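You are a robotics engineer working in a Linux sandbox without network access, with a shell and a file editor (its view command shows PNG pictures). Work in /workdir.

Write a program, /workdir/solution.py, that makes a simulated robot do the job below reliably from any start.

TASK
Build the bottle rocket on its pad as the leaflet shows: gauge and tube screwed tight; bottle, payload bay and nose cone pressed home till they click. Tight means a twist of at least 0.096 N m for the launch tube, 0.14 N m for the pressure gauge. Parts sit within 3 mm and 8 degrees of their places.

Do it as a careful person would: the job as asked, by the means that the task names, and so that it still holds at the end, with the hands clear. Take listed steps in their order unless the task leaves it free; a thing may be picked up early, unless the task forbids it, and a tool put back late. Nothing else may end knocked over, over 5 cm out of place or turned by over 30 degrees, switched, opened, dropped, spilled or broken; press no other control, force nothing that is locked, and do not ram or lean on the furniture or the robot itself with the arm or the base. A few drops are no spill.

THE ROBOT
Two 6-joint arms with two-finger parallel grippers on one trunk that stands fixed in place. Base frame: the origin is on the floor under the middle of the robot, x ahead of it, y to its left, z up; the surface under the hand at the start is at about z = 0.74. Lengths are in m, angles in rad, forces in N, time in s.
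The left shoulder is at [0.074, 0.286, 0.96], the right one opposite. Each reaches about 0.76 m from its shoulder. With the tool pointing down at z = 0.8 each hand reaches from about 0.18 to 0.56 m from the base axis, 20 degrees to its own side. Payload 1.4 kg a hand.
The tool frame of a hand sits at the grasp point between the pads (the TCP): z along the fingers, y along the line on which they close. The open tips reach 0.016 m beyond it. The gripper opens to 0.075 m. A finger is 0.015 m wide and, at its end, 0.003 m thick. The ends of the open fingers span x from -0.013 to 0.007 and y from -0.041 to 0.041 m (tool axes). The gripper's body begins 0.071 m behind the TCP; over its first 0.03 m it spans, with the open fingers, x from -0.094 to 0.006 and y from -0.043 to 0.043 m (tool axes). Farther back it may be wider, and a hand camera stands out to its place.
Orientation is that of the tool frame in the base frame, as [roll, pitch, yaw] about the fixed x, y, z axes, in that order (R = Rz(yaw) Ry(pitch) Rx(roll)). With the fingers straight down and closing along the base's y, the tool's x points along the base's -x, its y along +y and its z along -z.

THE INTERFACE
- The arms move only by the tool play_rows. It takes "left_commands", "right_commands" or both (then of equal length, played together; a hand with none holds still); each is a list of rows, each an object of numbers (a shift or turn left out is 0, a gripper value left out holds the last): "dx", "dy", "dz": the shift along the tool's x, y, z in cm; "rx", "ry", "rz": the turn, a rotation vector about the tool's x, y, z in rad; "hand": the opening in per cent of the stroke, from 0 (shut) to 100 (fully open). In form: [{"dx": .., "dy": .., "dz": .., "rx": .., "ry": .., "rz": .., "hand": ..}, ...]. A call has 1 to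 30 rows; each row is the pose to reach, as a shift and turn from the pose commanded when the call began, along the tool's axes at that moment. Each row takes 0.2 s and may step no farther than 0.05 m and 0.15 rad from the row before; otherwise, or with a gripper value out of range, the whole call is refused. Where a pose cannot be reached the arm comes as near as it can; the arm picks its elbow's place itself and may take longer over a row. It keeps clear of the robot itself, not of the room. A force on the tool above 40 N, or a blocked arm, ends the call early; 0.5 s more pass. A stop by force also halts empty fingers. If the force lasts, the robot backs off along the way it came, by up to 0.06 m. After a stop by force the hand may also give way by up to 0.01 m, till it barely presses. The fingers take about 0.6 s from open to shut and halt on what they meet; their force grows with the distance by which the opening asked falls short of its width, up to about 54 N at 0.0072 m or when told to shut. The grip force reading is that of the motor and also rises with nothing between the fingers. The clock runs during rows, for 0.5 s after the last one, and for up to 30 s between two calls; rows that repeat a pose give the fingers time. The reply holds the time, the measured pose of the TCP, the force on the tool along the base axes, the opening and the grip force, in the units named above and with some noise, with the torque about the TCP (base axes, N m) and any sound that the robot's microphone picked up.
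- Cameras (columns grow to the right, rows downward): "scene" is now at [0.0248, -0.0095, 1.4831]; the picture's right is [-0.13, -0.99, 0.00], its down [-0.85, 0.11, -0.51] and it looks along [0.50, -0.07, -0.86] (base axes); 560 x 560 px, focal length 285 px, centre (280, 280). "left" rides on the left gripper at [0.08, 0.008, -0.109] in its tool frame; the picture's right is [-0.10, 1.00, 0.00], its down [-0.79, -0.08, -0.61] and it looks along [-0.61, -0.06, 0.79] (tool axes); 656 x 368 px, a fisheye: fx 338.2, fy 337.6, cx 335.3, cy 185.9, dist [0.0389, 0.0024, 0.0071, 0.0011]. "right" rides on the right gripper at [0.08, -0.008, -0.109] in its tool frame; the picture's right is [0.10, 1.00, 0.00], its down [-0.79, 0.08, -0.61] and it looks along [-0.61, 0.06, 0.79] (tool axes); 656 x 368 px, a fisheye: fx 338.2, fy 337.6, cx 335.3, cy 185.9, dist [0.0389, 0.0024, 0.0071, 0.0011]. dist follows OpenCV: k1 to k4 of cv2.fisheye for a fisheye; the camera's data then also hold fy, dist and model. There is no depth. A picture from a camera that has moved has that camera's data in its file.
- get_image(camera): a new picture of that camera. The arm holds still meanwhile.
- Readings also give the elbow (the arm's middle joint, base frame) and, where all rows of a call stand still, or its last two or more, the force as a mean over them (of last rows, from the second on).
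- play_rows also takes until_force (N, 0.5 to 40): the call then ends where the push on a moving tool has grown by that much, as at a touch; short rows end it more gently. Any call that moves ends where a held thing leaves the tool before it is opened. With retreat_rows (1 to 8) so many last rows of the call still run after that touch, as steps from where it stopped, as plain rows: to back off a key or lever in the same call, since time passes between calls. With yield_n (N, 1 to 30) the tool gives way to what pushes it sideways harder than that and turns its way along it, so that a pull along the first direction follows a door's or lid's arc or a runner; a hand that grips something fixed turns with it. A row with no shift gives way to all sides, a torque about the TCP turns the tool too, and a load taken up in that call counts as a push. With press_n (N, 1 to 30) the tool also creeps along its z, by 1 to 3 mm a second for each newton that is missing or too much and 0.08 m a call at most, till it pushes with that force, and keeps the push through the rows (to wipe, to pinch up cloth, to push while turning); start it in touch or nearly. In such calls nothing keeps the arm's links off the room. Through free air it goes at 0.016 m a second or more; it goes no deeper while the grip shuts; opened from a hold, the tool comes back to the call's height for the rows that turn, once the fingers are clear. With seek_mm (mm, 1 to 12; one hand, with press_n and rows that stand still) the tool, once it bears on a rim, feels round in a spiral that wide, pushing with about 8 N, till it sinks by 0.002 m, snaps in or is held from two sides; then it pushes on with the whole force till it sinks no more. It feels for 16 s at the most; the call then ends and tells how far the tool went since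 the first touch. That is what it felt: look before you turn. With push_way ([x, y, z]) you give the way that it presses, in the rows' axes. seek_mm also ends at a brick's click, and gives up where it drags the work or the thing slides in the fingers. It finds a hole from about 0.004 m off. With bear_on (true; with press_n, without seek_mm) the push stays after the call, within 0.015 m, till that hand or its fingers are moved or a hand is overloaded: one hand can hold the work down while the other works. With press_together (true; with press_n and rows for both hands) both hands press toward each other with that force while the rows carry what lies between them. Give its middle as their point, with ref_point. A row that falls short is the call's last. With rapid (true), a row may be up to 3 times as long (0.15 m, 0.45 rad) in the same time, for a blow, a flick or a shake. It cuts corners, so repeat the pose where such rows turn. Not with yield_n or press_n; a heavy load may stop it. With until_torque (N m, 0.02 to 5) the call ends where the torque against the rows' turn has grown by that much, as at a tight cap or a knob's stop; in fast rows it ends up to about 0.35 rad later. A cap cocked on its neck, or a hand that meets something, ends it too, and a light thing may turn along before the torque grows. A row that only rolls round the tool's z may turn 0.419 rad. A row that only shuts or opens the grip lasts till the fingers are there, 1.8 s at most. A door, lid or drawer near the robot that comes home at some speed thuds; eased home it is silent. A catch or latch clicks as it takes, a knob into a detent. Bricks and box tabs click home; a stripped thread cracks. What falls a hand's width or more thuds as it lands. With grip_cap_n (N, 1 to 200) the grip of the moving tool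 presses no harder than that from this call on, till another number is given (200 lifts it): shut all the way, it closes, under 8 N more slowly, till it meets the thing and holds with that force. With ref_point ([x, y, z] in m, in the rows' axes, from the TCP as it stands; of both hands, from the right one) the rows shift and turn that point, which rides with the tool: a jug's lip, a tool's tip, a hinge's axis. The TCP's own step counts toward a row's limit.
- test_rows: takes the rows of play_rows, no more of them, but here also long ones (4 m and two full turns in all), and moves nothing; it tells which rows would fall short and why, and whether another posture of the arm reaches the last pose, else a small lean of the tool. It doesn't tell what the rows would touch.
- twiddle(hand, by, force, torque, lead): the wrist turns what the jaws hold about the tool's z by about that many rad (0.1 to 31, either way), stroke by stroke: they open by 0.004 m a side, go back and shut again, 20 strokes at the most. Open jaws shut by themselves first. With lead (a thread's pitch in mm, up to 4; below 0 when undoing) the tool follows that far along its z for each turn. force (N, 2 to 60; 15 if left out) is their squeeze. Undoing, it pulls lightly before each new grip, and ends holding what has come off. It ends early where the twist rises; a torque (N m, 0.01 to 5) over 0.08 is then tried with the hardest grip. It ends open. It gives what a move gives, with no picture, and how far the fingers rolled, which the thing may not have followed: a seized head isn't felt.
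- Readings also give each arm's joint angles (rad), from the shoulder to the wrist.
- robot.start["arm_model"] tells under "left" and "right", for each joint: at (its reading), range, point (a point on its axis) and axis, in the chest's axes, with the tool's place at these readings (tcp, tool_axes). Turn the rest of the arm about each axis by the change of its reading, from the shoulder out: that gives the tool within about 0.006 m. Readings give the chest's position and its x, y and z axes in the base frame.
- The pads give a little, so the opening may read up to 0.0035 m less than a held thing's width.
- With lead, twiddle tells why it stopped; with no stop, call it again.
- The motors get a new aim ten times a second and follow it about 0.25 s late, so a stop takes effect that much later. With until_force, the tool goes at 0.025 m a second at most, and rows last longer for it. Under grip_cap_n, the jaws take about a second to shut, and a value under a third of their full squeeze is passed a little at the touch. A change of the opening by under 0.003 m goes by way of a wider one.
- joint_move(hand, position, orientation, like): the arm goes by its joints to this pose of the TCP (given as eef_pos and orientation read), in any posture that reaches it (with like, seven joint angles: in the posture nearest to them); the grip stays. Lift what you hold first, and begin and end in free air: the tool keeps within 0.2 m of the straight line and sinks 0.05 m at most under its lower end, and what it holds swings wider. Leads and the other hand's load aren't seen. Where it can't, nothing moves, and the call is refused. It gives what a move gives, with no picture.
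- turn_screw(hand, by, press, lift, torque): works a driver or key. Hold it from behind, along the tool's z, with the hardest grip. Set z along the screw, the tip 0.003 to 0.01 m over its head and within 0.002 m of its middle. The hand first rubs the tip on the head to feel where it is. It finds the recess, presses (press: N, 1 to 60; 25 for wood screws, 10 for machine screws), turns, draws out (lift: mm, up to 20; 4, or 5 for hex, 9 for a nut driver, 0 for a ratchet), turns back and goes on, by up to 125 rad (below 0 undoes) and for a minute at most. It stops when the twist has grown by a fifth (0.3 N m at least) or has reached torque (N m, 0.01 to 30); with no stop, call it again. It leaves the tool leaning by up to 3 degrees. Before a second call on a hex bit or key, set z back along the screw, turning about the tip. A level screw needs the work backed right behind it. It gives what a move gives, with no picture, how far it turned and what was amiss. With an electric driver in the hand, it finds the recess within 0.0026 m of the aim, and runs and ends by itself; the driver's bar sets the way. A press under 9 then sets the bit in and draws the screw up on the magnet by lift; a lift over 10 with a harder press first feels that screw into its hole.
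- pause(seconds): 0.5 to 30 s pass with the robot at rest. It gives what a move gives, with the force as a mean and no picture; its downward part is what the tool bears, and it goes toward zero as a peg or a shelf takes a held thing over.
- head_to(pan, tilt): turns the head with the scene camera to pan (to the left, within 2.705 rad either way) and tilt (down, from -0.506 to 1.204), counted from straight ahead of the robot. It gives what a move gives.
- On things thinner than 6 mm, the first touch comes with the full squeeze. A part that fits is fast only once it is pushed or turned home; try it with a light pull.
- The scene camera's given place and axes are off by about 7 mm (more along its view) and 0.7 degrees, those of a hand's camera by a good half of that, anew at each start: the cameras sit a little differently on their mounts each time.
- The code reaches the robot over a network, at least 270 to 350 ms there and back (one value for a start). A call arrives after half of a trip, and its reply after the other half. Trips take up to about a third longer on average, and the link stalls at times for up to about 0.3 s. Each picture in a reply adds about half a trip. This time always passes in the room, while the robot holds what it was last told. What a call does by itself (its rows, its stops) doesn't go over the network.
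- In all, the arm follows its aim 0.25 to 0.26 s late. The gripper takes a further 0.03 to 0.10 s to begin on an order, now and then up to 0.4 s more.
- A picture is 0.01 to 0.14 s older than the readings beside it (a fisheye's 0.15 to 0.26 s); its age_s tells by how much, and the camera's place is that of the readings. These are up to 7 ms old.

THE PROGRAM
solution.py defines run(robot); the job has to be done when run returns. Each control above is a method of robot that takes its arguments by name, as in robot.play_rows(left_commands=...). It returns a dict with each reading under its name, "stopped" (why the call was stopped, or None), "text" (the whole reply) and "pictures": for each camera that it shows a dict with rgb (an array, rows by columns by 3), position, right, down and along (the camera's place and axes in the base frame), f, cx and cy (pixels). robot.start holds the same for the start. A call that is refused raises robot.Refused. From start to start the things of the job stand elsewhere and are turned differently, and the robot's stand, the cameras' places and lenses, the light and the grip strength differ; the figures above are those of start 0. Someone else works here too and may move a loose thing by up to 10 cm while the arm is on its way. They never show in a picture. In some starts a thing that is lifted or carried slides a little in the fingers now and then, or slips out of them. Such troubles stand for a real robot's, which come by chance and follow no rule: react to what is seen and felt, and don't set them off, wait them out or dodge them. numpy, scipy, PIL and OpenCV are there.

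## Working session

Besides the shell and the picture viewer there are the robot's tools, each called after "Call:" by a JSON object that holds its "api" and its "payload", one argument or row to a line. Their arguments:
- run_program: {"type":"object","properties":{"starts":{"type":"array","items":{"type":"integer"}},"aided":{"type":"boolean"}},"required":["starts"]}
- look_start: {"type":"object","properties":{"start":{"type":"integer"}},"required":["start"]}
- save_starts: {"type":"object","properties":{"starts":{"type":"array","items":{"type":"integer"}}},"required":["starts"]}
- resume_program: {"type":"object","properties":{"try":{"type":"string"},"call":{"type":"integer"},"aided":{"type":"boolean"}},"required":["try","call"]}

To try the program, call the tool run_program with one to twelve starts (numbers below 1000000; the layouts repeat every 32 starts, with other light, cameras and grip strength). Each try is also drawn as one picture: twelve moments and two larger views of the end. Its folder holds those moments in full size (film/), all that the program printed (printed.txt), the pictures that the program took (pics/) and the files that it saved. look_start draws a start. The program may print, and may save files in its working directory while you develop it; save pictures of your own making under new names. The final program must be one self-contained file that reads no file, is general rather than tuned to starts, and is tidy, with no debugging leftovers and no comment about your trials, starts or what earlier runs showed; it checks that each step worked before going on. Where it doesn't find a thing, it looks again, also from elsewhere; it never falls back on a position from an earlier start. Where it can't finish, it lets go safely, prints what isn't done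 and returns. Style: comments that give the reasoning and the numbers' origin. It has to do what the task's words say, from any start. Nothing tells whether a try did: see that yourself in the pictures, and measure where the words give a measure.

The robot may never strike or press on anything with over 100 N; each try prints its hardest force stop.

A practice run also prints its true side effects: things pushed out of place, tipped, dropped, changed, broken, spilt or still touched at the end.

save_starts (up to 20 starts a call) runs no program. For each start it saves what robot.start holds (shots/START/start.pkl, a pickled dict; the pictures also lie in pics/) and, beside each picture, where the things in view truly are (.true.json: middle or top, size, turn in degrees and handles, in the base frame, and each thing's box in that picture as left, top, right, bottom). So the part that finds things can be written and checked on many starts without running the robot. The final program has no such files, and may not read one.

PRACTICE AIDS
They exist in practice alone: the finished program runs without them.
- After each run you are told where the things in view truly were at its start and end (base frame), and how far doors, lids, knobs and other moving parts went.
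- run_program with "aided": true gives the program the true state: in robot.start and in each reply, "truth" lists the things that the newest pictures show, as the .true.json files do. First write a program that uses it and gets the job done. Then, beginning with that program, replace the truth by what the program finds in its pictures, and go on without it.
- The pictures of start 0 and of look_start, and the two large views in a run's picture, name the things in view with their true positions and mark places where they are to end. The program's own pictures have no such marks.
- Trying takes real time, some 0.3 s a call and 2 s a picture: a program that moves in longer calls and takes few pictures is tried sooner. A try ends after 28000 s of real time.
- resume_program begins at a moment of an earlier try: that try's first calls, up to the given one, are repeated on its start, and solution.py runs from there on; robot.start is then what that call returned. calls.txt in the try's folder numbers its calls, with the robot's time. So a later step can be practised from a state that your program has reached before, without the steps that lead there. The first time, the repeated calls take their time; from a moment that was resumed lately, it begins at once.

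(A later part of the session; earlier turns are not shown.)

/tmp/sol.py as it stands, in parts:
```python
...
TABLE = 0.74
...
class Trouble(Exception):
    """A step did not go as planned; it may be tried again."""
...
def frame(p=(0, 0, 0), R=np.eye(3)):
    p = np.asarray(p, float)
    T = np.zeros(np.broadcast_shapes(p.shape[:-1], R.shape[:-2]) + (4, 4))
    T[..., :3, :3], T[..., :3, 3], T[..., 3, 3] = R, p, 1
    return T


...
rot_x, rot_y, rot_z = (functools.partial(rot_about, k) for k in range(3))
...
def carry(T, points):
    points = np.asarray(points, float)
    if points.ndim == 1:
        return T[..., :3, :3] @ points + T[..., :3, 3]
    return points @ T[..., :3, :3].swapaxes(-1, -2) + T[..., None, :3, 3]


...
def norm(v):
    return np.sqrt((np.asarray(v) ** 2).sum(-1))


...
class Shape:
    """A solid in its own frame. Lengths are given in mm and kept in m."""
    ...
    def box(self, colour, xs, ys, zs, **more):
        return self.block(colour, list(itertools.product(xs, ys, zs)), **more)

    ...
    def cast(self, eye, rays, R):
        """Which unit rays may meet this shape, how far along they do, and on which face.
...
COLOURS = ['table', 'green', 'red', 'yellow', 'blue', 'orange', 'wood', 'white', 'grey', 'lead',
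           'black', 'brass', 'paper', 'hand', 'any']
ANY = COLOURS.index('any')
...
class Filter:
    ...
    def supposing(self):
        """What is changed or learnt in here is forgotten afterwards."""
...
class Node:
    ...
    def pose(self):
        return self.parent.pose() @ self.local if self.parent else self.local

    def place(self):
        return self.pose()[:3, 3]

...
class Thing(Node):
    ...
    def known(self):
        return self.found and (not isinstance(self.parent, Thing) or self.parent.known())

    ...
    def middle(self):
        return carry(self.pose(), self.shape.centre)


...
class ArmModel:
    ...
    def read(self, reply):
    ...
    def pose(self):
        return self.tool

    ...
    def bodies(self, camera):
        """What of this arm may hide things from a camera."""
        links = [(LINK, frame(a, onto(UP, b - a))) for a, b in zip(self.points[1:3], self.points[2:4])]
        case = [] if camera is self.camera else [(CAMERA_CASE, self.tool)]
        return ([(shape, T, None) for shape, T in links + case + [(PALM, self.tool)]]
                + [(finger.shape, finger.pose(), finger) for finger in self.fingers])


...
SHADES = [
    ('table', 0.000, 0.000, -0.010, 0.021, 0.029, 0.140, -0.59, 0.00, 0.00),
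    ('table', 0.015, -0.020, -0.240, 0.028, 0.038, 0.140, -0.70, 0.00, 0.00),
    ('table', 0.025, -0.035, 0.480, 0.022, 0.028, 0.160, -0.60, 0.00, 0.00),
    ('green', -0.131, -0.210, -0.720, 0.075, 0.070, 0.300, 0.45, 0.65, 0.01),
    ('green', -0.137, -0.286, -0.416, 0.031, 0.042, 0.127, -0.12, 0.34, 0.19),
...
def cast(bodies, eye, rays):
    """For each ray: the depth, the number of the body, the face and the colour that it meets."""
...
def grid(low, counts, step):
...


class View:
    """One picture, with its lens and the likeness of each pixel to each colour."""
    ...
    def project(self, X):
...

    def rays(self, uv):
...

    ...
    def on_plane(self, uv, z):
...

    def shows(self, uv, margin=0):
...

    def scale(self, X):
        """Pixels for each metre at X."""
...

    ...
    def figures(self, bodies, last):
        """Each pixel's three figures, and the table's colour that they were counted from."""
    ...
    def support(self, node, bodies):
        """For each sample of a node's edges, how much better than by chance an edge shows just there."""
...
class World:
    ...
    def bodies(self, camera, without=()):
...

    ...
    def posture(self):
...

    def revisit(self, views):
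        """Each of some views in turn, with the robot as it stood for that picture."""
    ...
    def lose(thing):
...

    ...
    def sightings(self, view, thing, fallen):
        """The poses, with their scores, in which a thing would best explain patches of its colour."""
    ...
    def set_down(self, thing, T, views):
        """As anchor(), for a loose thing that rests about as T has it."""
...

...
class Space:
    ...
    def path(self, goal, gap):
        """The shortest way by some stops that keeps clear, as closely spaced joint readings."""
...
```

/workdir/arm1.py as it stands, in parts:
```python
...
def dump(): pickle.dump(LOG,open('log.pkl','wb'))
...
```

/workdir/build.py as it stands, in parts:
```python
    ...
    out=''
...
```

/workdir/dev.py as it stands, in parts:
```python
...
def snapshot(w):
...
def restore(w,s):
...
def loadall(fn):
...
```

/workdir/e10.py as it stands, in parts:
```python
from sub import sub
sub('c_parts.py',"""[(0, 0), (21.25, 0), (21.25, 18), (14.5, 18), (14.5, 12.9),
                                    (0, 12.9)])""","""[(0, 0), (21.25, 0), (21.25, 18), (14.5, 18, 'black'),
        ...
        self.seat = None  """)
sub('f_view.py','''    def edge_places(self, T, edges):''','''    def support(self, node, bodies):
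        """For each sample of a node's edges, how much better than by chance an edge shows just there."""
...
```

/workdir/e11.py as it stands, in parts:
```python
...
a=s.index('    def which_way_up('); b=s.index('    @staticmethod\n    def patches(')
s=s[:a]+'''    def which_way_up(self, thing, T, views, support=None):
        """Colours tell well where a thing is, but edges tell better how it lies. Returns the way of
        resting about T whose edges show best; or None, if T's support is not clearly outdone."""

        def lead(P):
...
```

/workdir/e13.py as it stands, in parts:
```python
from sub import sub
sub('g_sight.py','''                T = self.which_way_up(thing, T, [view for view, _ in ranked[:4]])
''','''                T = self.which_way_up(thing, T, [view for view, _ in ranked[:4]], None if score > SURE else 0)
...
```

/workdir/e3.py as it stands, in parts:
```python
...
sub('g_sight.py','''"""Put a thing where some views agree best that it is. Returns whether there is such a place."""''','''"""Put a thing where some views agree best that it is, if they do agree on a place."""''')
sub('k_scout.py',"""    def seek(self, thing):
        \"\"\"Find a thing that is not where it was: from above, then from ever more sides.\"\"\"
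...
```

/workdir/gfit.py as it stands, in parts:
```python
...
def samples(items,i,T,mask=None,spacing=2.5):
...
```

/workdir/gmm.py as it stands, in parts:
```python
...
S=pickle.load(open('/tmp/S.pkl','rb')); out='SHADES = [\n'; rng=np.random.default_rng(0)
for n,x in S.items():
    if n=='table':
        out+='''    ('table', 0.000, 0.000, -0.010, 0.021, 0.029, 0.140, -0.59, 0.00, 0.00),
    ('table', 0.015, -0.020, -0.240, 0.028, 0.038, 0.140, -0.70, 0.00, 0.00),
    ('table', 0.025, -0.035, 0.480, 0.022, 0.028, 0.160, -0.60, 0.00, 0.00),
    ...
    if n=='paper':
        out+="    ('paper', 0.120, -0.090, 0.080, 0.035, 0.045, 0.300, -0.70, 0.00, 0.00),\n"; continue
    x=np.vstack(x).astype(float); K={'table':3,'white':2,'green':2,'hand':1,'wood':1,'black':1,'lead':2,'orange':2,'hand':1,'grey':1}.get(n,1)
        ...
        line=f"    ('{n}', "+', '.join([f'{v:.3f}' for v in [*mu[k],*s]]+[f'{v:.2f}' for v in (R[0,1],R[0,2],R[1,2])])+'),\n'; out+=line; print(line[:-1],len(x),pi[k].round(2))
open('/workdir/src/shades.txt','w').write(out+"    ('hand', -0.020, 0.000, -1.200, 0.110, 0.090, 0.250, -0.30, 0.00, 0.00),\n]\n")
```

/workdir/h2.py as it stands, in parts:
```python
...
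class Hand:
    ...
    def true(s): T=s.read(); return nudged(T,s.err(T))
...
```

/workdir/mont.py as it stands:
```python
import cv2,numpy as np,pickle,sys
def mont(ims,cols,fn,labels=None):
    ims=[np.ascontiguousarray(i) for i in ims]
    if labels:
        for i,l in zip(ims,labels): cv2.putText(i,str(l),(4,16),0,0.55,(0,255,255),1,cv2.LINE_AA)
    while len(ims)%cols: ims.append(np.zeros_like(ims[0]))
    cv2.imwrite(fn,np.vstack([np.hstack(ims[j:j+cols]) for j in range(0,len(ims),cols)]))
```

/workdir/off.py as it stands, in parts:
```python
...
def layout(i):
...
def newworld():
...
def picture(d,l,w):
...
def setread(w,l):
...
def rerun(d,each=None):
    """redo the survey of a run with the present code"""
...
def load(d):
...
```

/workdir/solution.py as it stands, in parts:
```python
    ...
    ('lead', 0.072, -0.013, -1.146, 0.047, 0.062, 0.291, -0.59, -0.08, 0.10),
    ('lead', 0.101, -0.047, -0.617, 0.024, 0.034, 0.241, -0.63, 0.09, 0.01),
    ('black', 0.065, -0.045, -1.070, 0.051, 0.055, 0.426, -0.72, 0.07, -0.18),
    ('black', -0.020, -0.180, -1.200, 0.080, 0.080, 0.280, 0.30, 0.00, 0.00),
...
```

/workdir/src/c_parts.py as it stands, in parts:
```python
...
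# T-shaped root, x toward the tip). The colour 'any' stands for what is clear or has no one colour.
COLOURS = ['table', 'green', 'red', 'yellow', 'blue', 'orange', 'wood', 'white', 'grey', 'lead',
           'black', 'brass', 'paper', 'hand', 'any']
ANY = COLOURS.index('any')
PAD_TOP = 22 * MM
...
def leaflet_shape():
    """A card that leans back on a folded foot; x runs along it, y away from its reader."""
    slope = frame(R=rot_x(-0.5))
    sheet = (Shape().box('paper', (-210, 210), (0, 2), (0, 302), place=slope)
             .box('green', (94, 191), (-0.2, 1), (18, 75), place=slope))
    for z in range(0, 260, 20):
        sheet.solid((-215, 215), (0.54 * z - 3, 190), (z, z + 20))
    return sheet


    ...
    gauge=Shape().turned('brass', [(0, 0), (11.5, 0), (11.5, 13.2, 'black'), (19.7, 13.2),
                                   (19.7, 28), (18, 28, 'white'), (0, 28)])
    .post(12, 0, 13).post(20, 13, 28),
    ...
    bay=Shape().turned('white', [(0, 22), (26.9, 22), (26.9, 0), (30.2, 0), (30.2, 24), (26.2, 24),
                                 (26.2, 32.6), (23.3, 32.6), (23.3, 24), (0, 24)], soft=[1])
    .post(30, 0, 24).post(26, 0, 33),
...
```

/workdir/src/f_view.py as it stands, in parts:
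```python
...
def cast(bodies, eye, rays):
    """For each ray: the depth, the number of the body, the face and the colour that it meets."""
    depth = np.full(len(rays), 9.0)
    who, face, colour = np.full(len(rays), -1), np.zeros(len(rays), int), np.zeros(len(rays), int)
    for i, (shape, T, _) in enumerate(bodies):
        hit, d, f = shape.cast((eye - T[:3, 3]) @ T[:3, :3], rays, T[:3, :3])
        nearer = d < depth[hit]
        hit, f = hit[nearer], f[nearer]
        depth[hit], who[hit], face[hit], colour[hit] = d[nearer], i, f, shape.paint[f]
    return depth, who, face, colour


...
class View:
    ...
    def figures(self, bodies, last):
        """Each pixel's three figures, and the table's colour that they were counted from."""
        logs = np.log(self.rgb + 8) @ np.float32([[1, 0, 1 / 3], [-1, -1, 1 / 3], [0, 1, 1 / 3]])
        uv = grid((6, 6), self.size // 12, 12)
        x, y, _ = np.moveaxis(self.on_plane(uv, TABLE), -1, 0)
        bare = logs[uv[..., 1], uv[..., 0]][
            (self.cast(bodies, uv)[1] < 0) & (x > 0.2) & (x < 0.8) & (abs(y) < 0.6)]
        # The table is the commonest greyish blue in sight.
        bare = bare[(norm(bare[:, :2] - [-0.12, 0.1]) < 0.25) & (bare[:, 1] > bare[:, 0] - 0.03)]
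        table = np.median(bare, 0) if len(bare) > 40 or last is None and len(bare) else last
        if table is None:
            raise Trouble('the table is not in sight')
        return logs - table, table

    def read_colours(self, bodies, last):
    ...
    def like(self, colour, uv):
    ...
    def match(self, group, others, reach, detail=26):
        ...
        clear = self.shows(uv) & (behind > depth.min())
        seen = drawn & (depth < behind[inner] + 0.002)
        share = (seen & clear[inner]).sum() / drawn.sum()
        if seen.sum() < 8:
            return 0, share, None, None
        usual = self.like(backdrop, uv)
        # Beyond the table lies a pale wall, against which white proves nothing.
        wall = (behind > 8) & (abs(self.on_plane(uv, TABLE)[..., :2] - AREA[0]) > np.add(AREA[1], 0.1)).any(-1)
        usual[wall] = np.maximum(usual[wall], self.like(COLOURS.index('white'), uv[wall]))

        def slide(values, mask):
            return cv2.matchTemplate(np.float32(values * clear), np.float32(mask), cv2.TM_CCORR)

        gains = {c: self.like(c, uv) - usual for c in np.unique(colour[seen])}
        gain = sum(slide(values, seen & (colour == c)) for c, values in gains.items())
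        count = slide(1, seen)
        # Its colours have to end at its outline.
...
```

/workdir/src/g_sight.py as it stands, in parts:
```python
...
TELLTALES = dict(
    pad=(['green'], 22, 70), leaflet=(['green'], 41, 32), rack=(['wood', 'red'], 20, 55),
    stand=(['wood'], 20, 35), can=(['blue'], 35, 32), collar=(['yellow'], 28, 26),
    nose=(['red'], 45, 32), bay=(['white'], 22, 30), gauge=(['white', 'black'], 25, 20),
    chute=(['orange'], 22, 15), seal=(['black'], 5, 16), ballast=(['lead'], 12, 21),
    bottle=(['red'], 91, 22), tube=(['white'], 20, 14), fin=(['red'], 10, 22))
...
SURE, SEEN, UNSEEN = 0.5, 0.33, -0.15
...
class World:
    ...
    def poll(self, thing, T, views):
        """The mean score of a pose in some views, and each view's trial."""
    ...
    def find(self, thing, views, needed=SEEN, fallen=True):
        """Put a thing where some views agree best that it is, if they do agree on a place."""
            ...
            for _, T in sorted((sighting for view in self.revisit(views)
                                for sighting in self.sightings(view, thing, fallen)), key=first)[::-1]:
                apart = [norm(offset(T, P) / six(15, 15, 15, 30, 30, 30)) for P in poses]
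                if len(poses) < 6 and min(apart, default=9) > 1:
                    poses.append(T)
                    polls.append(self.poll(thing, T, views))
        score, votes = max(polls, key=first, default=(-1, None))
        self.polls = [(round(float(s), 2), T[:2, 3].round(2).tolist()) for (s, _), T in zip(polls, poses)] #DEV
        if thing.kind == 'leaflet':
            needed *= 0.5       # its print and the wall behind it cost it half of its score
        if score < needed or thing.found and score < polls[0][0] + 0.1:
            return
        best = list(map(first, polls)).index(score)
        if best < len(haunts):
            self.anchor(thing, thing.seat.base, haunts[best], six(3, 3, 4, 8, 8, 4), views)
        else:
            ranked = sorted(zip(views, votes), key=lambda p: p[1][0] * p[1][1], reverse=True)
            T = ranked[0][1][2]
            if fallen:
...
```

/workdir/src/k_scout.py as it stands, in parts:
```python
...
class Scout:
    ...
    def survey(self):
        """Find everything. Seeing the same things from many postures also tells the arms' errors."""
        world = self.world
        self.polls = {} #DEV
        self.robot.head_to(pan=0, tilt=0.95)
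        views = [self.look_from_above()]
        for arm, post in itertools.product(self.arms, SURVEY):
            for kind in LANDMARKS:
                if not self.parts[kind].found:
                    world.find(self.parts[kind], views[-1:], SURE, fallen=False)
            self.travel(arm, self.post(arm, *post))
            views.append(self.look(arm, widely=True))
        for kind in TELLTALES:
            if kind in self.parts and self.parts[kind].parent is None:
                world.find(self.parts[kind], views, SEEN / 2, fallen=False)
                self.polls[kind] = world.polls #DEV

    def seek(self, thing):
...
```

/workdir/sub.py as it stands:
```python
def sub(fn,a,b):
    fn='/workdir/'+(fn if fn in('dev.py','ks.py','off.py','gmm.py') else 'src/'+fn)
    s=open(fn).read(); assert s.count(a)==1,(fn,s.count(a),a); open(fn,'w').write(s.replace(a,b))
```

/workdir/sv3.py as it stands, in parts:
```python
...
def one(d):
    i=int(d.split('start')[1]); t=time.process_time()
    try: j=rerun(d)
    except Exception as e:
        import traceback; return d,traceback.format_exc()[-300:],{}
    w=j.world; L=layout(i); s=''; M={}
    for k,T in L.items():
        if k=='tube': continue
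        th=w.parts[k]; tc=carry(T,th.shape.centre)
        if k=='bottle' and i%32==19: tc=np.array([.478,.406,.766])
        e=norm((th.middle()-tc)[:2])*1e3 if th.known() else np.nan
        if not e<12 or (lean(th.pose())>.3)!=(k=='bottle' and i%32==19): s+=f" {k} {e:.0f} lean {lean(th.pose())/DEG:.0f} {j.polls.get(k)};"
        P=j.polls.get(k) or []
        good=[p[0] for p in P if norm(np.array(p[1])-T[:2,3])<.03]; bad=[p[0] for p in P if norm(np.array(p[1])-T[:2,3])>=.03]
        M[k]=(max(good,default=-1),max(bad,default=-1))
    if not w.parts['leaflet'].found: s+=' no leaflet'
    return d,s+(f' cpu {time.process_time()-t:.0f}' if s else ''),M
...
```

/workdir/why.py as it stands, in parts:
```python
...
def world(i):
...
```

View /workdir/v/a.png

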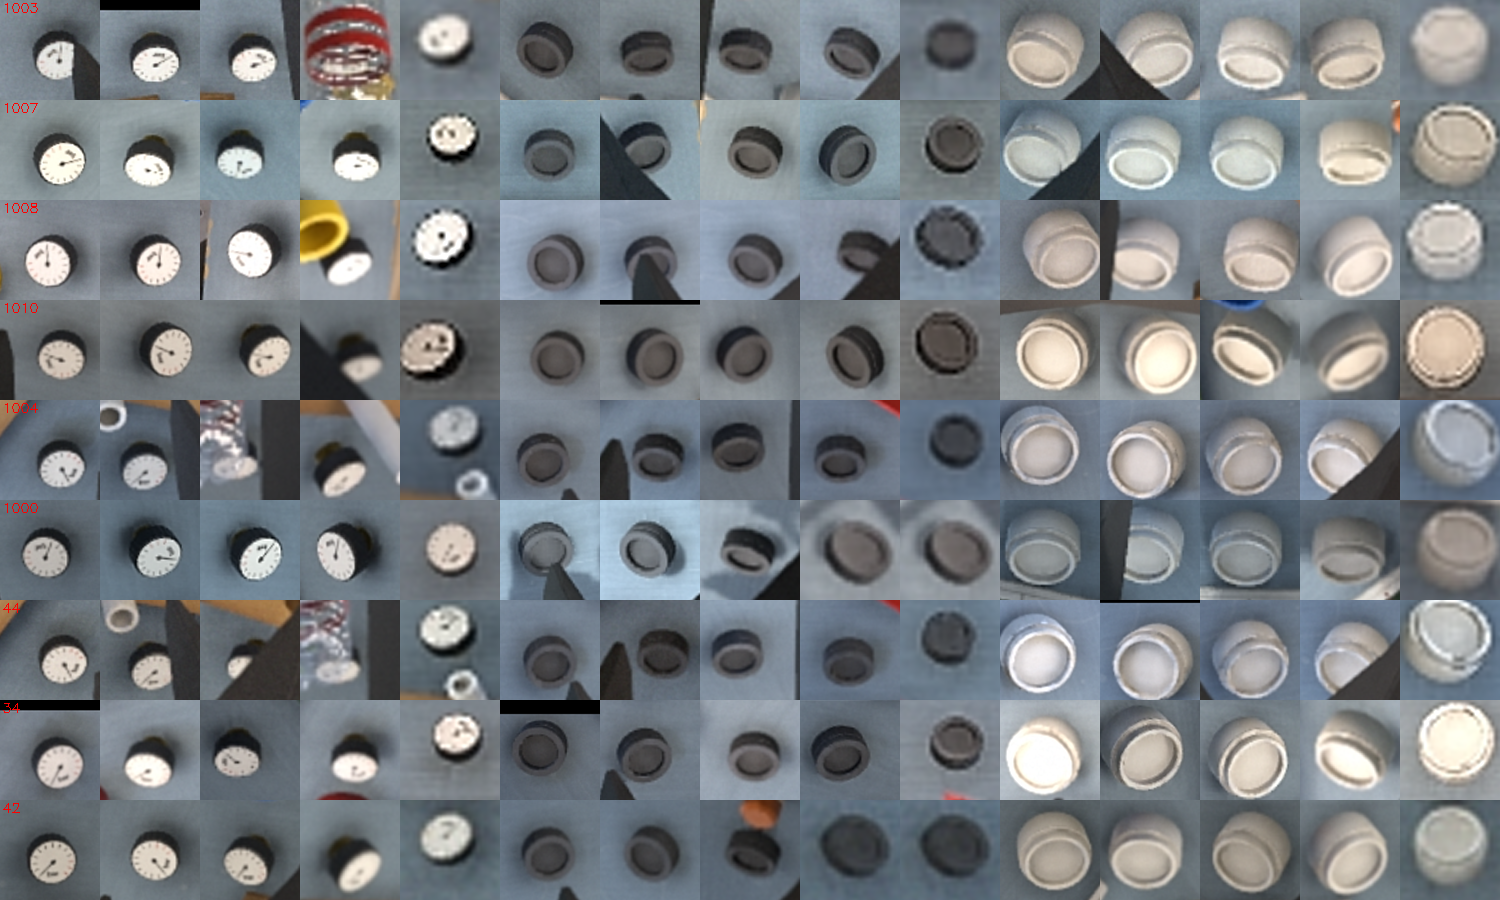

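```bash
cd /workdir && export OMP_NUM_THREADS=1 OPENBLAS_NUM_THREADS=1; for d in runs/*; do [ -f $d/looks.pkl ] && echo -n "$(basename $d) "; done | fold -w 200; cat > cache.py <<'EOF'
# per survey: a world fitted from the true places, kept in fitted/
exec(open('/workdir/off.py').read())
from multiprocessing import Pool
os.makedirs('fitted',exist_ok=True)
def one(d):
    i=int(d.split('start')[1]); fn=f'fitted/{os.path.basename(d)}.pkl'
    if os.path.exists(fn): return
    j=rerun(d); w=j.world; L=layout(i); bad=[]
    for k,T in L.items():
        th=w.parts[k]
        if k!='tube' and not(th.known() and norm((th.middle()-carry(T,th.shape.centre))[:2])<.02): bad.append(k); w.lose(th)
    for k in bad:
        if not(k=='bottle' and i%32==19): w.set_down(w.parts[k],L[k],j.views)
    pickle.dump(snapshot(w),open(fn,'wb'))
ds=[d for p in sys.argv[1:] for d in sorted(glob.glob(f'/workdir/runs/{p}*'))]
with Pool(2) as P: P.map(one,ds,1)
EOF
time python3 cache.py 033 032 031 030
```

```text
023_start0 023_start1 023_start2 024_start1 024_start11 024_start14 024_start17 024_start22 024_start23 024_start24 024_start28 024_start5 024_start9 025_start4 026_start4 027_start4 027_start9 028_st
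art0 028_start2 028_start4 028_start7 029_start2 029_start3 029_start6 029_start7 029_start8 030_start12 030_start2 030_start3 030_start4 030_start8 031_start3 031_start4 031_start6 031_start8 032_sta
rt32 032_start33 032_start34 032_start37 032_start38 032_start39 032_start42 032_start44 033_start1000 033_start1001 033_start1002 033_start1003 033_start1004 033_start1005 033_start1006 033_start1007
 033_start1008 033_start1009 033_start1010 033_start1011 
real	3m40.804s
user	6m59.358s
sys	0m2.126s
```

```bash
cd /workdir && export OMP_NUM_THREADS=1 OPENBLAS_NUM_THREADS=1; cat >> off.py <<'EOF'
def fitted(name):
    d='/workdir/runs/'+name; w=newworld(); restore(w,pickle.load(open(f'/workdir/fitted/{name}.pkl','rb'))); V=[]
    for l in loadall(d+'/looks.pkl')[:13]:
        setread(w,l); p,cam=picture(d,l,w); V.append(View(p,cam,w.posture()))
    return w,V
FITTED=sorted(os.path.basename(f)[:-4] for f in glob.glob('/workdir/fitted/*.pkl'))
EOF
cat > px.py <<'EOF'
exec(open('/workdir/off.py').read())
from multiprocessing import Pool
def one(name):
    w,V=fitted(name); out=[]
    for vi,v in enumerate(w.revisit(V)):
        B=w.bodies(v.camera); fig,table=v.figures(B,w.table_colours.get(v.camera)); st=2 if v.camera is w.head_camera else 3
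        uv=grid((0,0),v.size//st,st); depth,who,face,col=v.cast(B,uv); key=np.float32(who*100+face)
        pure=cv2.dilate(key,np.ones((3,3)))==cv2.erode(key,np.ones((3,3))); F=fig[uv[...,1],uv[...,0]]; rgb=v.rgb[uv[...,1],uv[...,0]]
        X=v.camera.place()+v.rays(uv).reshape(*uv.shape[:2],3)*depth[...,None]
        flat=(abs(np.gradient(X[...,2],axis=0))+abs(np.gradient(X[...,2],axis=1)))<2e-4
        P=v.on_plane(uv,TABLE); bare=(cv2.erode(np.uint8(who<0),np.ones((3,3)))>0)&(P[...,0]>.2)&(P[...,0]<.8)&(abs(P[...,1])<.6)
        tl=np.float32(bare&(norm(F[...,:2])<.12)); s=30/st*(.5 if st==2 else 1)
        loc=cv2.GaussianBlur(F*tl[...,None],(0,0),s)/(cv2.GaussianBlur(tl,(0,0),s)[...,None]+.02)
        for b,(shape,T,owner) in list(enumerate(B))+[(-1,(None,None,None))]:
            kind='table' if b<0 else owner and owner.kind
            if not kind: continue
            m=bare if b<0 else pure&(who==b)
            for c in np.unique(col[m]):
                for f in (0,1):
                    mm=np.flatnonzero((m&(col==c)&(flat==f)).ravel())
                    if len(mm)>3 and c!=ANY:
                        mm=mm[np.linspace(0,len(mm)-1,min(len(mm),40 if b>=0 else 300)).astype(int)]
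                        out.append((name,vi,kind,COLOURS[c],f,np.hstack([a.reshape(-1,3)[mm] for a in (F,loc,rgb)]).astype(np.float32),table))
    return out
with Pool(2) as P: R=sum(P.map(one,FITTED,1),[])
pickle.dump(R,open('px.pkl','wb'))
EOF
time python3 px.py; cat > px2.py <<'EOF'
import pickle,numpy as np,collections
np.set_printoptions(precision=2,suppress=True,linewidth=200)
R=pickle.load(open('px.pkl','rb')); G=collections.defaultdict(list)
for name,vi,kind,col,f,A,table in R: G[kind,col,f].append(A)
for k in sorted(G):
    if k[0] not in('gauge','ballast','bay','seal','tube','table','finger','socket','chute','leaflet'): continue
    A=np.vstack(G[k]); g=A[:,:3]; l=g-A[:,3:6]; q=lambda a:np.percentile(a,[3,50,97],axis=0).T.ravel()
    print(k,len(A),'clip %.2f'%(A[:,6:].max(1)>245).mean(),q(g),'| loc',q(l))
T=np.array([t for name,vi,kind,col,f,A,t in R if kind=='table']); print(np.percentile(T,[0,3,50,97,100],axis=0))
EOF
python3 px2.py
```

```text
('ballast', 'lead', 0) 238 clip 0.00 [ 0.02  0.1   0.13 -0.09 -0.05  0.05 -1.32 -0.94 -0.7 ] | loc [ 0.01  0.1   0.14 -0.11 -0.06  0.08 -1.38 -0.96 -0.72]
('ballast', 'lead', 1) 1408 clip 0.00 [ 0.09  0.11  0.14 -0.1  -0.07 -0.04 -0.74 -0.49 -0.25] | loc [ 0.09  0.11  0.13 -0.09 -0.07 -0.05 -0.63 -0.47 -0.33]
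('bay', 'white', 0) 2723 clip 0.00 [ 0.03  0.12  0.15 -0.15 -0.1   0.01 -0.32  0.08  0.3 ] | loc [ 0.02  0.12  0.16 -0.18 -0.11  0.01 -0.32  0.11  0.32]
('bay', 'white', 1) 3646 clip 0.05 [ 0.08  0.14  0.16 -0.16 -0.12 -0.08  0.2   0.39  0.61] | loc [ 0.06  0.14  0.16 -0.15 -0.12 -0.1   0.26  0.43  0.55]
('chute', 'orange', 1) 637 clip 0.05 [ 0.5   0.67  0.71 -0.72 -0.64 -0.52 -0.52 -0.22 -0.08] | loc [ 0.49  0.66  0.7  -0.72 -0.63 -0.52 -0.41 -0.21 -0.06]
('finger', 'hand', 0) 28249 clip 0.00 [-0.01  0.1   0.16 -0.15 -0.07  0.03 -1.32 -1.   -0.72] | loc [-0.01  0.1   0.17 -0.16 -0.07  0.04 -1.34 -0.99 -0.7 ]
('gauge', 'black', 0) 29 clip 0.00 [-0.01  0.05  0.11 -0.1  -0.01  0.01 -1.36 -1.26 -0.78] | loc [-0.02  0.05  0.09 -0.07  0.    0.05 -1.36 -1.19 -0.8 ]
('gauge', 'white', 1) 3550 clip 0.22 [ 0.08  0.13  0.15 -0.14 -0.1  -0.06  0.13  0.51  0.65] | loc [ 0.08  0.12  0.15 -0.12 -0.1  -0.06  0.16  0.54  0.62]
('leaflet', 'green', 0) 8246 clip 0.00 [-0.14 -0.04  1.04 -0.29 -0.22 -0.07 -0.91 -0.74  0.08] | loc [-0.13 -0.03  1.06 -0.29 -0.24 -0.1  -0.93 -0.71  0.11]
('leaflet', 'paper', 0) 12140 clip 0.03 [-0.    0.13  0.3  -0.24 -0.1  -0.04 -0.63  0.35  0.55] | loc [ 0.    0.14  0.3  -0.24 -0.11 -0.04 -0.59  0.38  0.56]
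('socket', 'grey', 0) 1568 clip 0.00 [-0.04  0.06  0.12 -0.14 -0.07  0.04 -1.37 -0.78 -0.46] | loc [-0.04  0.06  0.11 -0.14 -0.06  0.05 -1.39 -0.76 -0.41]
('socket', 'grey', 1) 71 clip 0.00 [ 0.11  0.13  0.15 -0.11 -0.09 -0.06 -1.37 -0.73 -0.23] | loc [ 0.1   0.12  0.14 -0.11 -0.09 -0.06 -1.32 -0.71 -0.29]
('table', 'table', 0) 113100 clip 0.00 [-0.04  0.    0.2  -0.21 -0.    0.05 -0.64 -0.    0.28] | loc [-0.01  0.    0.2  -0.2  -0.    0.02 -0.61  0.    0.08]
('tube', 'white', 0) 5458 clip 0.00 [ 0.09  0.13  0.18 -0.18 -0.11 -0.04 -0.14  0.19  0.37] | loc [ 0.09  0.14  0.18 -0.18 -0.11 -0.03 -0.15  0.23  0.4 ]
[[-0.17  0.01  4.58]
 [-0.16  0.01  4.66]
 [-0.11  0.08  4.88]
 [-0.05  0.13  5.15]
 [-0.03  0.17  5.36]]
real	0m13.888s
user	0m25.438s
sys	0m0.676s
```

```bash
cd /workdir && export OMP_NUM_THREADS=1 OPENBLAS_NUM_THREADS=1; mkdir -p old/src_032 && cp src/* old/src_032/ && cat > conf.py <<'EOF'
# scores of each kind at its own place and at the others' (fitted worlds)
exec(open('/workdir/off.py').read())
from multiprocessing import Pool
K=['gauge','ballast','seal','bay','chute','bottle','stand','rack','leaflet']
def one(name):
    w,V=fitted(name); out={}
    for v in w.revisit(V): v.read_colours(w.bodies(v.camera),w.table_colours.get(v.camera))
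    for k in K:
        t=w.parts[k]
        if not t.found: continue
        out[k,k]=w.poll(t,t.pose(),V)[0]
        for o in K[:4]:
            if o!=k and k in K[:4]:
                w.parts[o].found=False; t.found=False; out[k,o]=w.poll(t,w.parts[o].pose(),V)[0]; w.parts[o].found=t.found=True
    return out
with Pool(2) as P: R=P.map(one,FITTED,1)
for k in K:
    g=sorted((round(float(r[k,k]),2),n.split('start')[1]) for r,n in zip(R,FITTED) if (k,k) in r)
    print(k,' '.join(f'{a}@{n}' for a,n in g[:4]),'median',g[len(g)//2][0],'|',' '.join(f"{o} {max(r[k,o] for r in R):.2f}" for o in K[:4] if (k,o) in R[0] and o!=k))
EOF
time python3 conf.py
python3 - <<'EOF'
from sub import sub
sub('c_parts.py',"""COLOURS = ['table', 'green', 'red', 'yellow', 'blue', 'orange', 'wood', 'white', 'grey', 'lead',
           'black', 'brass', 'paper', 'hand', 'any']
ANY = COLOURS.index('any')""","""# 'lit' is white that faces the sky, and so is brighter than the table.
COLOURS = ['table', 'green', 'red', 'yellow', 'blue', 'orange', 'wood', 'white', 'lit', 'grey', 'lead',
           'black', 'brass', 'paper', 'hand', 'any']
WHITE, LIT, ANY = map(COLOURS.index, ('white', 'lit', 'any'))""")
sub('c_parts.py',"(19.7, 28), (18, 28, 'white'), (0, 28)])","(19.7, 28), (18, 28, 'lit'), (0, 28)])")
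sub('c_parts.py',"""(26.2, 32.6), (23.3, 32.6), (23.3, 24), (0, 24)], soft=[1])""","""(26.2, 32.6), (23.3, 32.6), (23.3, 24, 'lit'), (0, 24)], soft=[1])""")
sub('f_view.py',"""        depth[hit], who[hit], face[hit], colour[hit] = d[nearer], i, f, shape.paint[f]
""","""        paint = shape.paint if T[2, 2] > 0.8 else np.where(shape.paint == LIT, WHITE, shape.paint)
        depth[hit], who[hit], face[hit], colour[hit] = d[nearer], i, f, paint[f]
""")
sub('f_view.py',"self.like(COLOURS.index('white'), uv[wall])","self.like(WHITE, uv[wall])")
sub('f_view.py',"""        bare = logs[uv[..., 1], uv[..., 0]][
            (self.cast(bodies, uv)[1] < 0) & (x > 0.2) & (x < 0.8) & (abs(y) < 0.6)]
        # The table is the commonest greyish blue in sight.
        bare = bare[(norm(bare[:, :2] - [-0.12, 0.1]) < 0.25) & (bare[:, 1] > bare[:, 0] - 0.03)]
        table = np.median(bare, 0) if len(bare) > 40 or last is None and len(bare) else last
        if table is None:
            raise Trouble('the table is not in sight')
        return logs - table, table
""","""        samples = logs[uv[..., 1], uv[..., 0]]
        bare = (self.cast(bodies, uv)[1] < 0) & (x > 0.2) & (x < 0.8) & (abs(y) < 0.6)
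        # The table is the commonest greyish blue in sight.
        bluish = samples[bare & (norm(samples[..., :2] - [-0.12, 0.1]) < 0.25)
                         & (samples[..., 1] > samples[..., 0] - 0.03)]
        table = np.median(bluish, 0) if len(bluish) > 40 or last is None and len(bluish) else last
        if table is None:
            raise Trouble('the table is not in sight')
        # Sun and shade change it from place to place, and what stands there along with it.
        weight = np.float32(bare & (norm((samples - table) / [0.08, 0.08, 0.9]) < 1))[..., None]
        near = cv2.GaussianBlur(np.dstack([(samples - table) * weight, weight]), (0, 0), 3)
        figures = logs - table - cv2.resize(near[..., :3] / (near[..., 3:] + 0.05), tuple(self.size))
        # Where white is too bright for the camera, its tint is lost.
        figures[(self.rgb[..., 0] > 246) & (self.rgb[..., 2] > 215)] = SHADES[-1][1:4]
        return figures, table
""")
sub('g_sight.py',"gauge=(['white', 'black'], 25, 20)","gauge=(['white', 'black'], 25, 20)")
s=open('src/shades.txt').read()
s=s.replace("    ('lead', 0.101, -0.047, -0.617, 0.024, 0.034, 0.241, -0.63, 0.09, 0.01),\n","    ('lead', 0.105, -0.060, -0.550, 0.024, 0.034, 0.200, -0.63, 0.09, 0.01),\n")
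s=s.replace("]\n","    ('lit', 0.130, -0.110, 0.450, 0.028, 0.034, 0.170, -0.70, 0.00, 0.00),\n]\n")
open('src/shades.txt','w').write(s)
EOF
time python3 conf.py
```

```text
gauge 0.34@1008 0.49@1003 0.51@1007 0.58@34 median 0.71 | ballast 0.65 seal 0.07 bay 0.16
ballast 0.51@1000 0.51@1009 0.62@1005 0.65@8 median 0.68 | gauge 0.25 seal 0.24 bay 0.13
seal 0.55@8 0.55@8 0.58@1011 0.63@42 median 0.7 | gauge 0.48 ballast 0.42 bay 0.08
bay 0.29@34 0.58@1010 0.68@1004 0.69@1003 median 0.81 | gauge 0.10 ballast 0.10 seal -0.33
chute 0.49@1003 0.5@33 0.63@1009 0.65@1005 median 0.71 | 
bottle 0.61@1009 0.62@38 0.64@1004 0.64@4 median 0.68 | 
stand 0.85@34 0.86@1010 0.87@1003 0.87@1006 median 0.9 | 
rack 0.83@1001 0.83@1004 0.83@1010 0.84@1005 median 0.85 | 
leaflet 0.1@37 0.11@1007 0.12@1009 0.15@1001 median 0.26 | 
gauge 0.51@1003 0.59@1008 0.6@38 0.64@1001 median 0.69 | ballast 0.21 seal -0.19 bay 0.24
ballast 0.56@1009 0.59@1000 0.6@8 0.6@8 median 0.69 | gauge 0.21 seal -0.05 bay 0.06
seal 0.62@3 0.63@1011 0.64@3 0.64@38 median 0.68 | gauge 0.47 ballast 0.40 bay 0.08
bay 0.53@34 0.55@1010 0.72@1000 0.75@1003 median 0.82 | gauge 0.02 ballast -0.13 seal -0.49
chute 0.49@1003 0.5@33 0.63@1009 0.64@38 median 0.71 | 
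bottle 0.57@1009 0.61@38 0.62@1004 0.62@34 median 0.67 | 
stand 0.84@34 0.86@1010 0.87@1006 0.87@37 median 0.89 | 
rack 0.83@1001 0.83@1004 0.83@1010 0.84@1005 median 0.85 | 
leaflet 0.08@1007 0.08@1009 0.08@37 0.09@32 median 0.23 | 
real	0m27.131s
user	0m50.397s
sys	0m1.420s

real	0m28.714s
user	0m53.281s
sys	0m1.358s
```

```bash
cd /workdir && export OMP_NUM_THREADS=1 OPENBLAS_NUM_THREADS=1; cat > t.py <<'EOF'
exec(open('/workdir/off.py').read())
ims=[]
for name in ['033_start1007','033_start1009','032_start37','033_start1002','033_start1000','033_start1011']:
    w,V=fitted(name); t=w.parts['leaflet']; best=None
    for v in w.revisit(V):
        xy=grid((-.25,.33),(250,180),.002)*[1,1]; xy[...,1]=.33-(xy[...,1]-.33)
        P=carry(t.pose()@frame(R=rot_x(-.5)),np.dstack([xy[...,0],0*xy[...,0],xy[...,1]]).reshape(-1,3)); uv=v.project(P).reshape(180,250,2)
        s=v.shows(uv).mean()*v.scale(t.middle())**.3
        if best is None or s>best[0]: best=s,cv2.remap(v.rgb,np.float32(uv),None,cv2.INTER_LINEAR)
    im=cv2.resize(np.uint8(best[1][...,::-1]),None,fx=2,fy=2); cv2.rectangle(im,(40,28),(460,330),(0,0,255),1); cv2.rectangle(im,(344,255),(441,312),(0,255,255),1); ims.append(im)
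cv2.imwrite('v/a.png',np.vstack([np.hstack(ims[:3]),np.hstack(ims[3:])]))
EOF
python3 t.py
```

```text
(no output)
```

View /workdir/v/a.png

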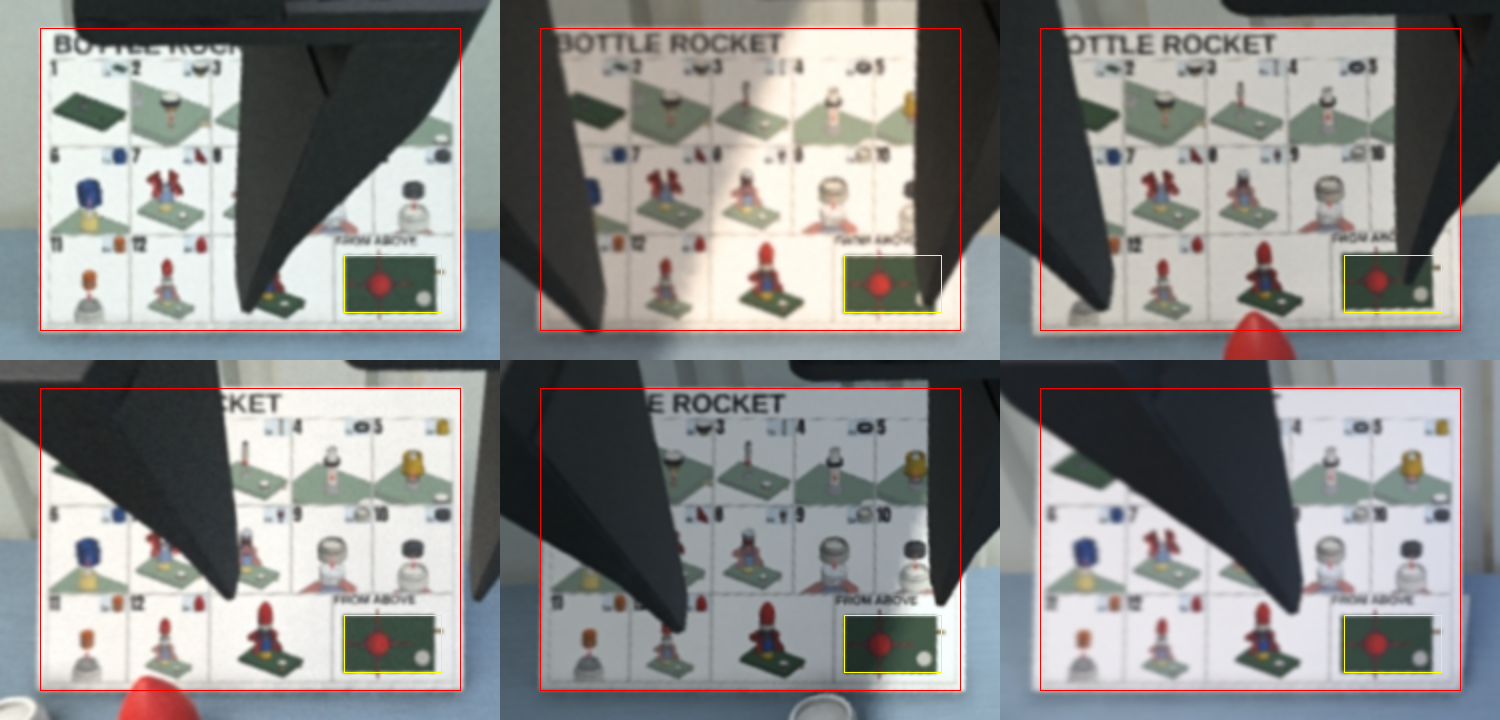

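```bash
cd /workdir && export OMP_NUM_THREADS=1 OPENBLAS_NUM_THREADS=1; python3 - <<'EOF'
from sub import sub
sub('c_parts.py',"""    sheet = (Shape().box('paper', (-210, 210), (0, 2), (0, 302), place=slope)
""","""    # Only its lowest part is told by its colour: the rest is full of print, and has the wall behind it.
    sheet = (Shape().box('paper', (-210, 210), (0, 2), (0, 90), place=slope)
             .box('any', (-210, 210), (0, 2), (90, 302), place=slope)
""")
sub('g_sight.py',"""        if thing.kind == 'leaflet':
            needed *= 0.5       # its print and the wall behind it cost it half of its score
""","")
sub('k_scout.py',"""        for kind in TELLTALES:
            if kind in self.parts and self.parts[kind].parent is None:
                world.find(self.parts[kind], views, SEEN / 2, fallen=False)
                self.polls[kind] = world.polls #DEV
""","""        # What shows surely is placed first, so that no doubtful thing can take its place.
        things = [self.parts[kind] for kind in TELLTALES if kind not in ('tube', 'fin')]
        for needed, fallen in (SURE, False), (SEEN, True), (SEEN / 2, False):
            for thing in things:
                if needed == SURE or not thing.found:
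                    world.find(thing, views, needed, fallen)
                    self.polls[thing.kind] = world.polls #DEV
""")
sub('g_sight.py',"""chute=(['orange'], 22, 15), seal=(['black'], 5, 16), ballast=(['lead'], 12, 21),""","""chute=(['orange'], 22, 15), ballast=(['lead'], 12, 21), seal=(['black'], 5, 16),""")
s=open('src/shades.txt').read()
s=s.replace("('paper', 0.120, -0.090, 0.080,","('paper', 0.125, -0.100, 0.200,")
open('src/shades.txt','w').write(s)
EOF
sed -i "s/if not e<12 or/if not e<18 or/" sv3.py; python3 conf.py | tail -1;  time python3 sv3.py 033_start1003 033_start100[6789] 033_start101 032_start34 032_start44 032_start37
```

```text
leaflet 0.51@1009 0.55@1007 0.57@37 0.57@39 median 0.65 | 
pad 0.88@1011 0.89@1007 0.9@1006 0.9@34 | rivals -1@44 -1@37 -1@34
seal 0.62@1011 0.65@1010 0.66@34 0.67@1006 | rivals 0.45@1009 0.35@1007 0.33@1006
collar 0.83@1003 0.84@37 0.9@1010 0.9@1011 | rivals -1@44 -1@37 -1@34
can 0.93@1011 0.94@1008 0.94@1009 0.94@1010 | rivals -1@44 -1@37 -1@34
ballast 0.55@1009 0.65@1003 0.66@1011 0.67@1007 | rivals 0.22@1008 0.19@1007 0.15@1006
chute 0.48@1003 0.59@37 0.63@1009 0.69@1010 | rivals -0.38@1010 -0.43@1006 -0.49@1008
bottle -1@1011 0.56@1009 0.6@34 0.64@1010 | rivals 0.75@1011 0.15@1007 0.04@1009
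bay 0.52@34 0.55@1010 0.74@1003 0.79@1009 | rivals 0.47@1003 0.45@1011 0.4@1010
nose 0.92@1007 0.92@44 0.93@1003 0.94@1011 | rivals -1@44 -1@37 -1@34
gauge 0.51@1003 0.53@44 0.58@1008 0.65@1007 | rivals 0.15@37 0.15@1006 0.1@1008
rack 0.64@1007 0.83@1006 0.83@1010 0.83@1011 | rivals -1@44 -1@37 -1@34
stand 0.73@1008 0.78@34 0.79@1006 0.79@37 | rivals -1@44 -1@37 -1@34
real	1m33.518s
user	3m0.636s
sys	0m0.829s
```

```bash
cd /workdir && export OMP_NUM_THREADS=1 OPENBLAS_NUM_THREADS=1; cat > t.py <<'EOF'
exec(open('/workdir/off.py').read())
from multiprocessing import Pool
def one(name):
    w,V=fitted(name); t=w.parts[sys.argv[1]]; true=t.pose(); out=''
    for v in w.revisit(V): v.read_colours(w.bodies(v.camera),w.table_colours.get(v.camera))
    w.lose(t); P=[]
    for s,T in sorted((x for v in w.revisit(V) for x in w.sightings(v,t,False)),key=first)[::-1]:
        if len(P)<5 and all(norm(T[:3,3]-p[:3,3])>.02 for p in P):
            P.append(T); sc,votes=w.poll(t,T,V)
            if sc>.25:
                with w.state.supposing():
                    tot=w.set_down(t,T,V); S=[v.support(t,w.bodies(v.camera)) for v in w.revisit(V)]; S=np.concatenate(S)
                out+=f" {'TRUE' if norm(T[:3,3]-true[:3,3])<.025 else T[:2,3].round(2)} {sc:.2f} w{sum(v[1] for v in votes):.1f} sup {tot:.0f} mean {S.mean():.2f};"
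    return name[9:]+out
with Pool(2) as P: print('\n'.join(P.map(one,[f for f in FITTED if f.split('start')[1] in sys.argv[2].split(',')],1)))
EOF
python3 t.py bay 1003,1010,1011,34,1006,1000,1004,37;python3 t.py seal 1009,1007,1006,1001
```

```text
34 TRUE 0.53 w6.4 sup 145 mean 0.15;
37 TRUE 0.86 w6.1 sup 268 mean 0.36;
1000 TRUE 0.72 w7.1 sup 254 mean 0.32;
1003 TRUE 0.75 w6.3 sup 205 mean 0.34; [ 0.82 -0.01] 0.46 w5.8 sup 40 mean 0.08; [ 0.83 -0.29] 0.36 w5.5 sup 18 mean 0.04;
1004 TRUE 0.76 w6.4 sup 348 mean 0.32; [ 0.83 -0.66] 0.25 w2.5 sup 2 mean 0.01;
1006 TRUE 0.86 w7.2 sup 271 mean 0.39; [ 0.78 -0.12] 0.44 w5.8 sup 42 mean 0.10; [ 0.82 -0.49] 0.32 w5.2 sup 46 mean 0.11; [ 0.77 -0.15] 0.30 w6.3 sup 22 mean 0.05;
1010 TRUE 0.56 w5.4 sup 259 mean 0.29; [ 0.83 -0.68] 0.40 w2.6 sup 4 mean 0.02;
1011 TRUE 0.83 w10.3 sup 369 mean 0.27; [ 0.84 -0.68] 0.47 w2.7 sup 9 mean 0.04; [ 0.78 -0.68] 0.27 w2.8 sup 9 mean 0.04; [ 0.8  -0.69] 0.34 w2.8 sup 10 mean 0.04;
1001 TRUE 0.38 w3.9 sup 26 mean 0.09; TRUE 0.37 w4.0 sup 23 mean 0.08;
1006 [0.63 0.62] 0.28 w2.6 sup 9 mean 0.05; [0.82 0.61] 0.33 w1.4 sup 11 mean 0.12; TRUE 0.30 w2.5 sup 25 mean 0.10; [0.67 0.64] 0.29 w2.1 sup -0 mean 0.00; [0.7  0.64] 0.31 w1.4 sup 1 mean -0.00;
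1007 [0.84 0.62] 0.35 w1.4 sup 11 mean 0.13; [0.64 0.62] 0.31 w2.5 sup 7 mean 0.03; TRUE 0.30 w5.9 sup 59 mean 0.10; [0.5  0.62] 0.28 w2.1 sup 7 mean 0.04; [0.69 0.64] 0.33 w2.0 sup 3 mean 0.02;
1009 TRUE 0.35 w3.7 sup 32 mean 0.10;
```

```bash
cd /workdir && export OMP_NUM_THREADS=1 OPENBLAS_NUM_THREADS=1; cat > t2.py <<'EOF'
exec(open('/workdir/off.py').read())
w,V=fitted('033_start1001'); t=w.parts['seal']; true=t.pose()
for v in w.revisit(V): v.read_colours(w.bodies(v.camera),w.table_colours.get(v.camera))
print(w.poll(t,true,V)[0],true[:3,3],layout(1001)['seal'][:3,3])
w.lose(t)
for s,T in sorted((x for v in w.revisit(V) for x in w.sightings(v,t,False)),key=first)[::-1][:8]:
    sc,votes=w.poll(t,T,V); print(round(s,2),(T[:3,3]-true[:3,3])*1e3,round(sc,2),np.array([v[0] for v in votes]))
EOF
python3 t2.py
```

```text
0.3977742454502102 [ 0.58 -0.4   0.74] [0.38 0.07 0.74]
0.47 [1.05 4.23 0.01] 0.38 [0.52 0.   0.   0.53 0.48 0.   0.51 0.47 0.25 0.   0.3  0.   0.  ]
0.4 [-2.34  4.32  0.01] 0.39 [0.52 0.   0.   0.54 0.51 0.   0.51 0.48 0.25 0.   0.31 0.   0.  ]
0.38 [-3.35 -2.67  0.01] 0.4 [0.52 0.   0.   0.58 0.52 0.   0.53 0.47 0.25 0.   0.3  0.   0.  ]
0.37 [-387.88  911.32    0.01] 0.13 [0.   0.09 0.   0.   0.   0.   0.12 0.   0.53 0.02 0.   0.   0.  ]
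0.37 [ 11.1  -13.62   0.01] 0.37 [0.52 0.   0.   0.57 0.49 0.   0.54 0.47 0.13 0.   0.31 0.   0.  ]
0.34 [0.24 0.08 0.01] 0.4 [0.52 0.   0.   0.58 0.52 0.   0.51 0.45 0.26 0.   0.32 0.   0.  ]
0.31 [-4.33 -0.38  0.01] 0.4 [0.52 0.   0.   0.58 0.51 0.   0.51 0.44 0.26 0.   0.33 0.   0.  ]
0.28 [-309.36  424.32    0.01] 0.14 [0.22 0.34 0.01 0.   0.   0.   0.16 0.   0.11 0.1  0.   0.   0.13]
```

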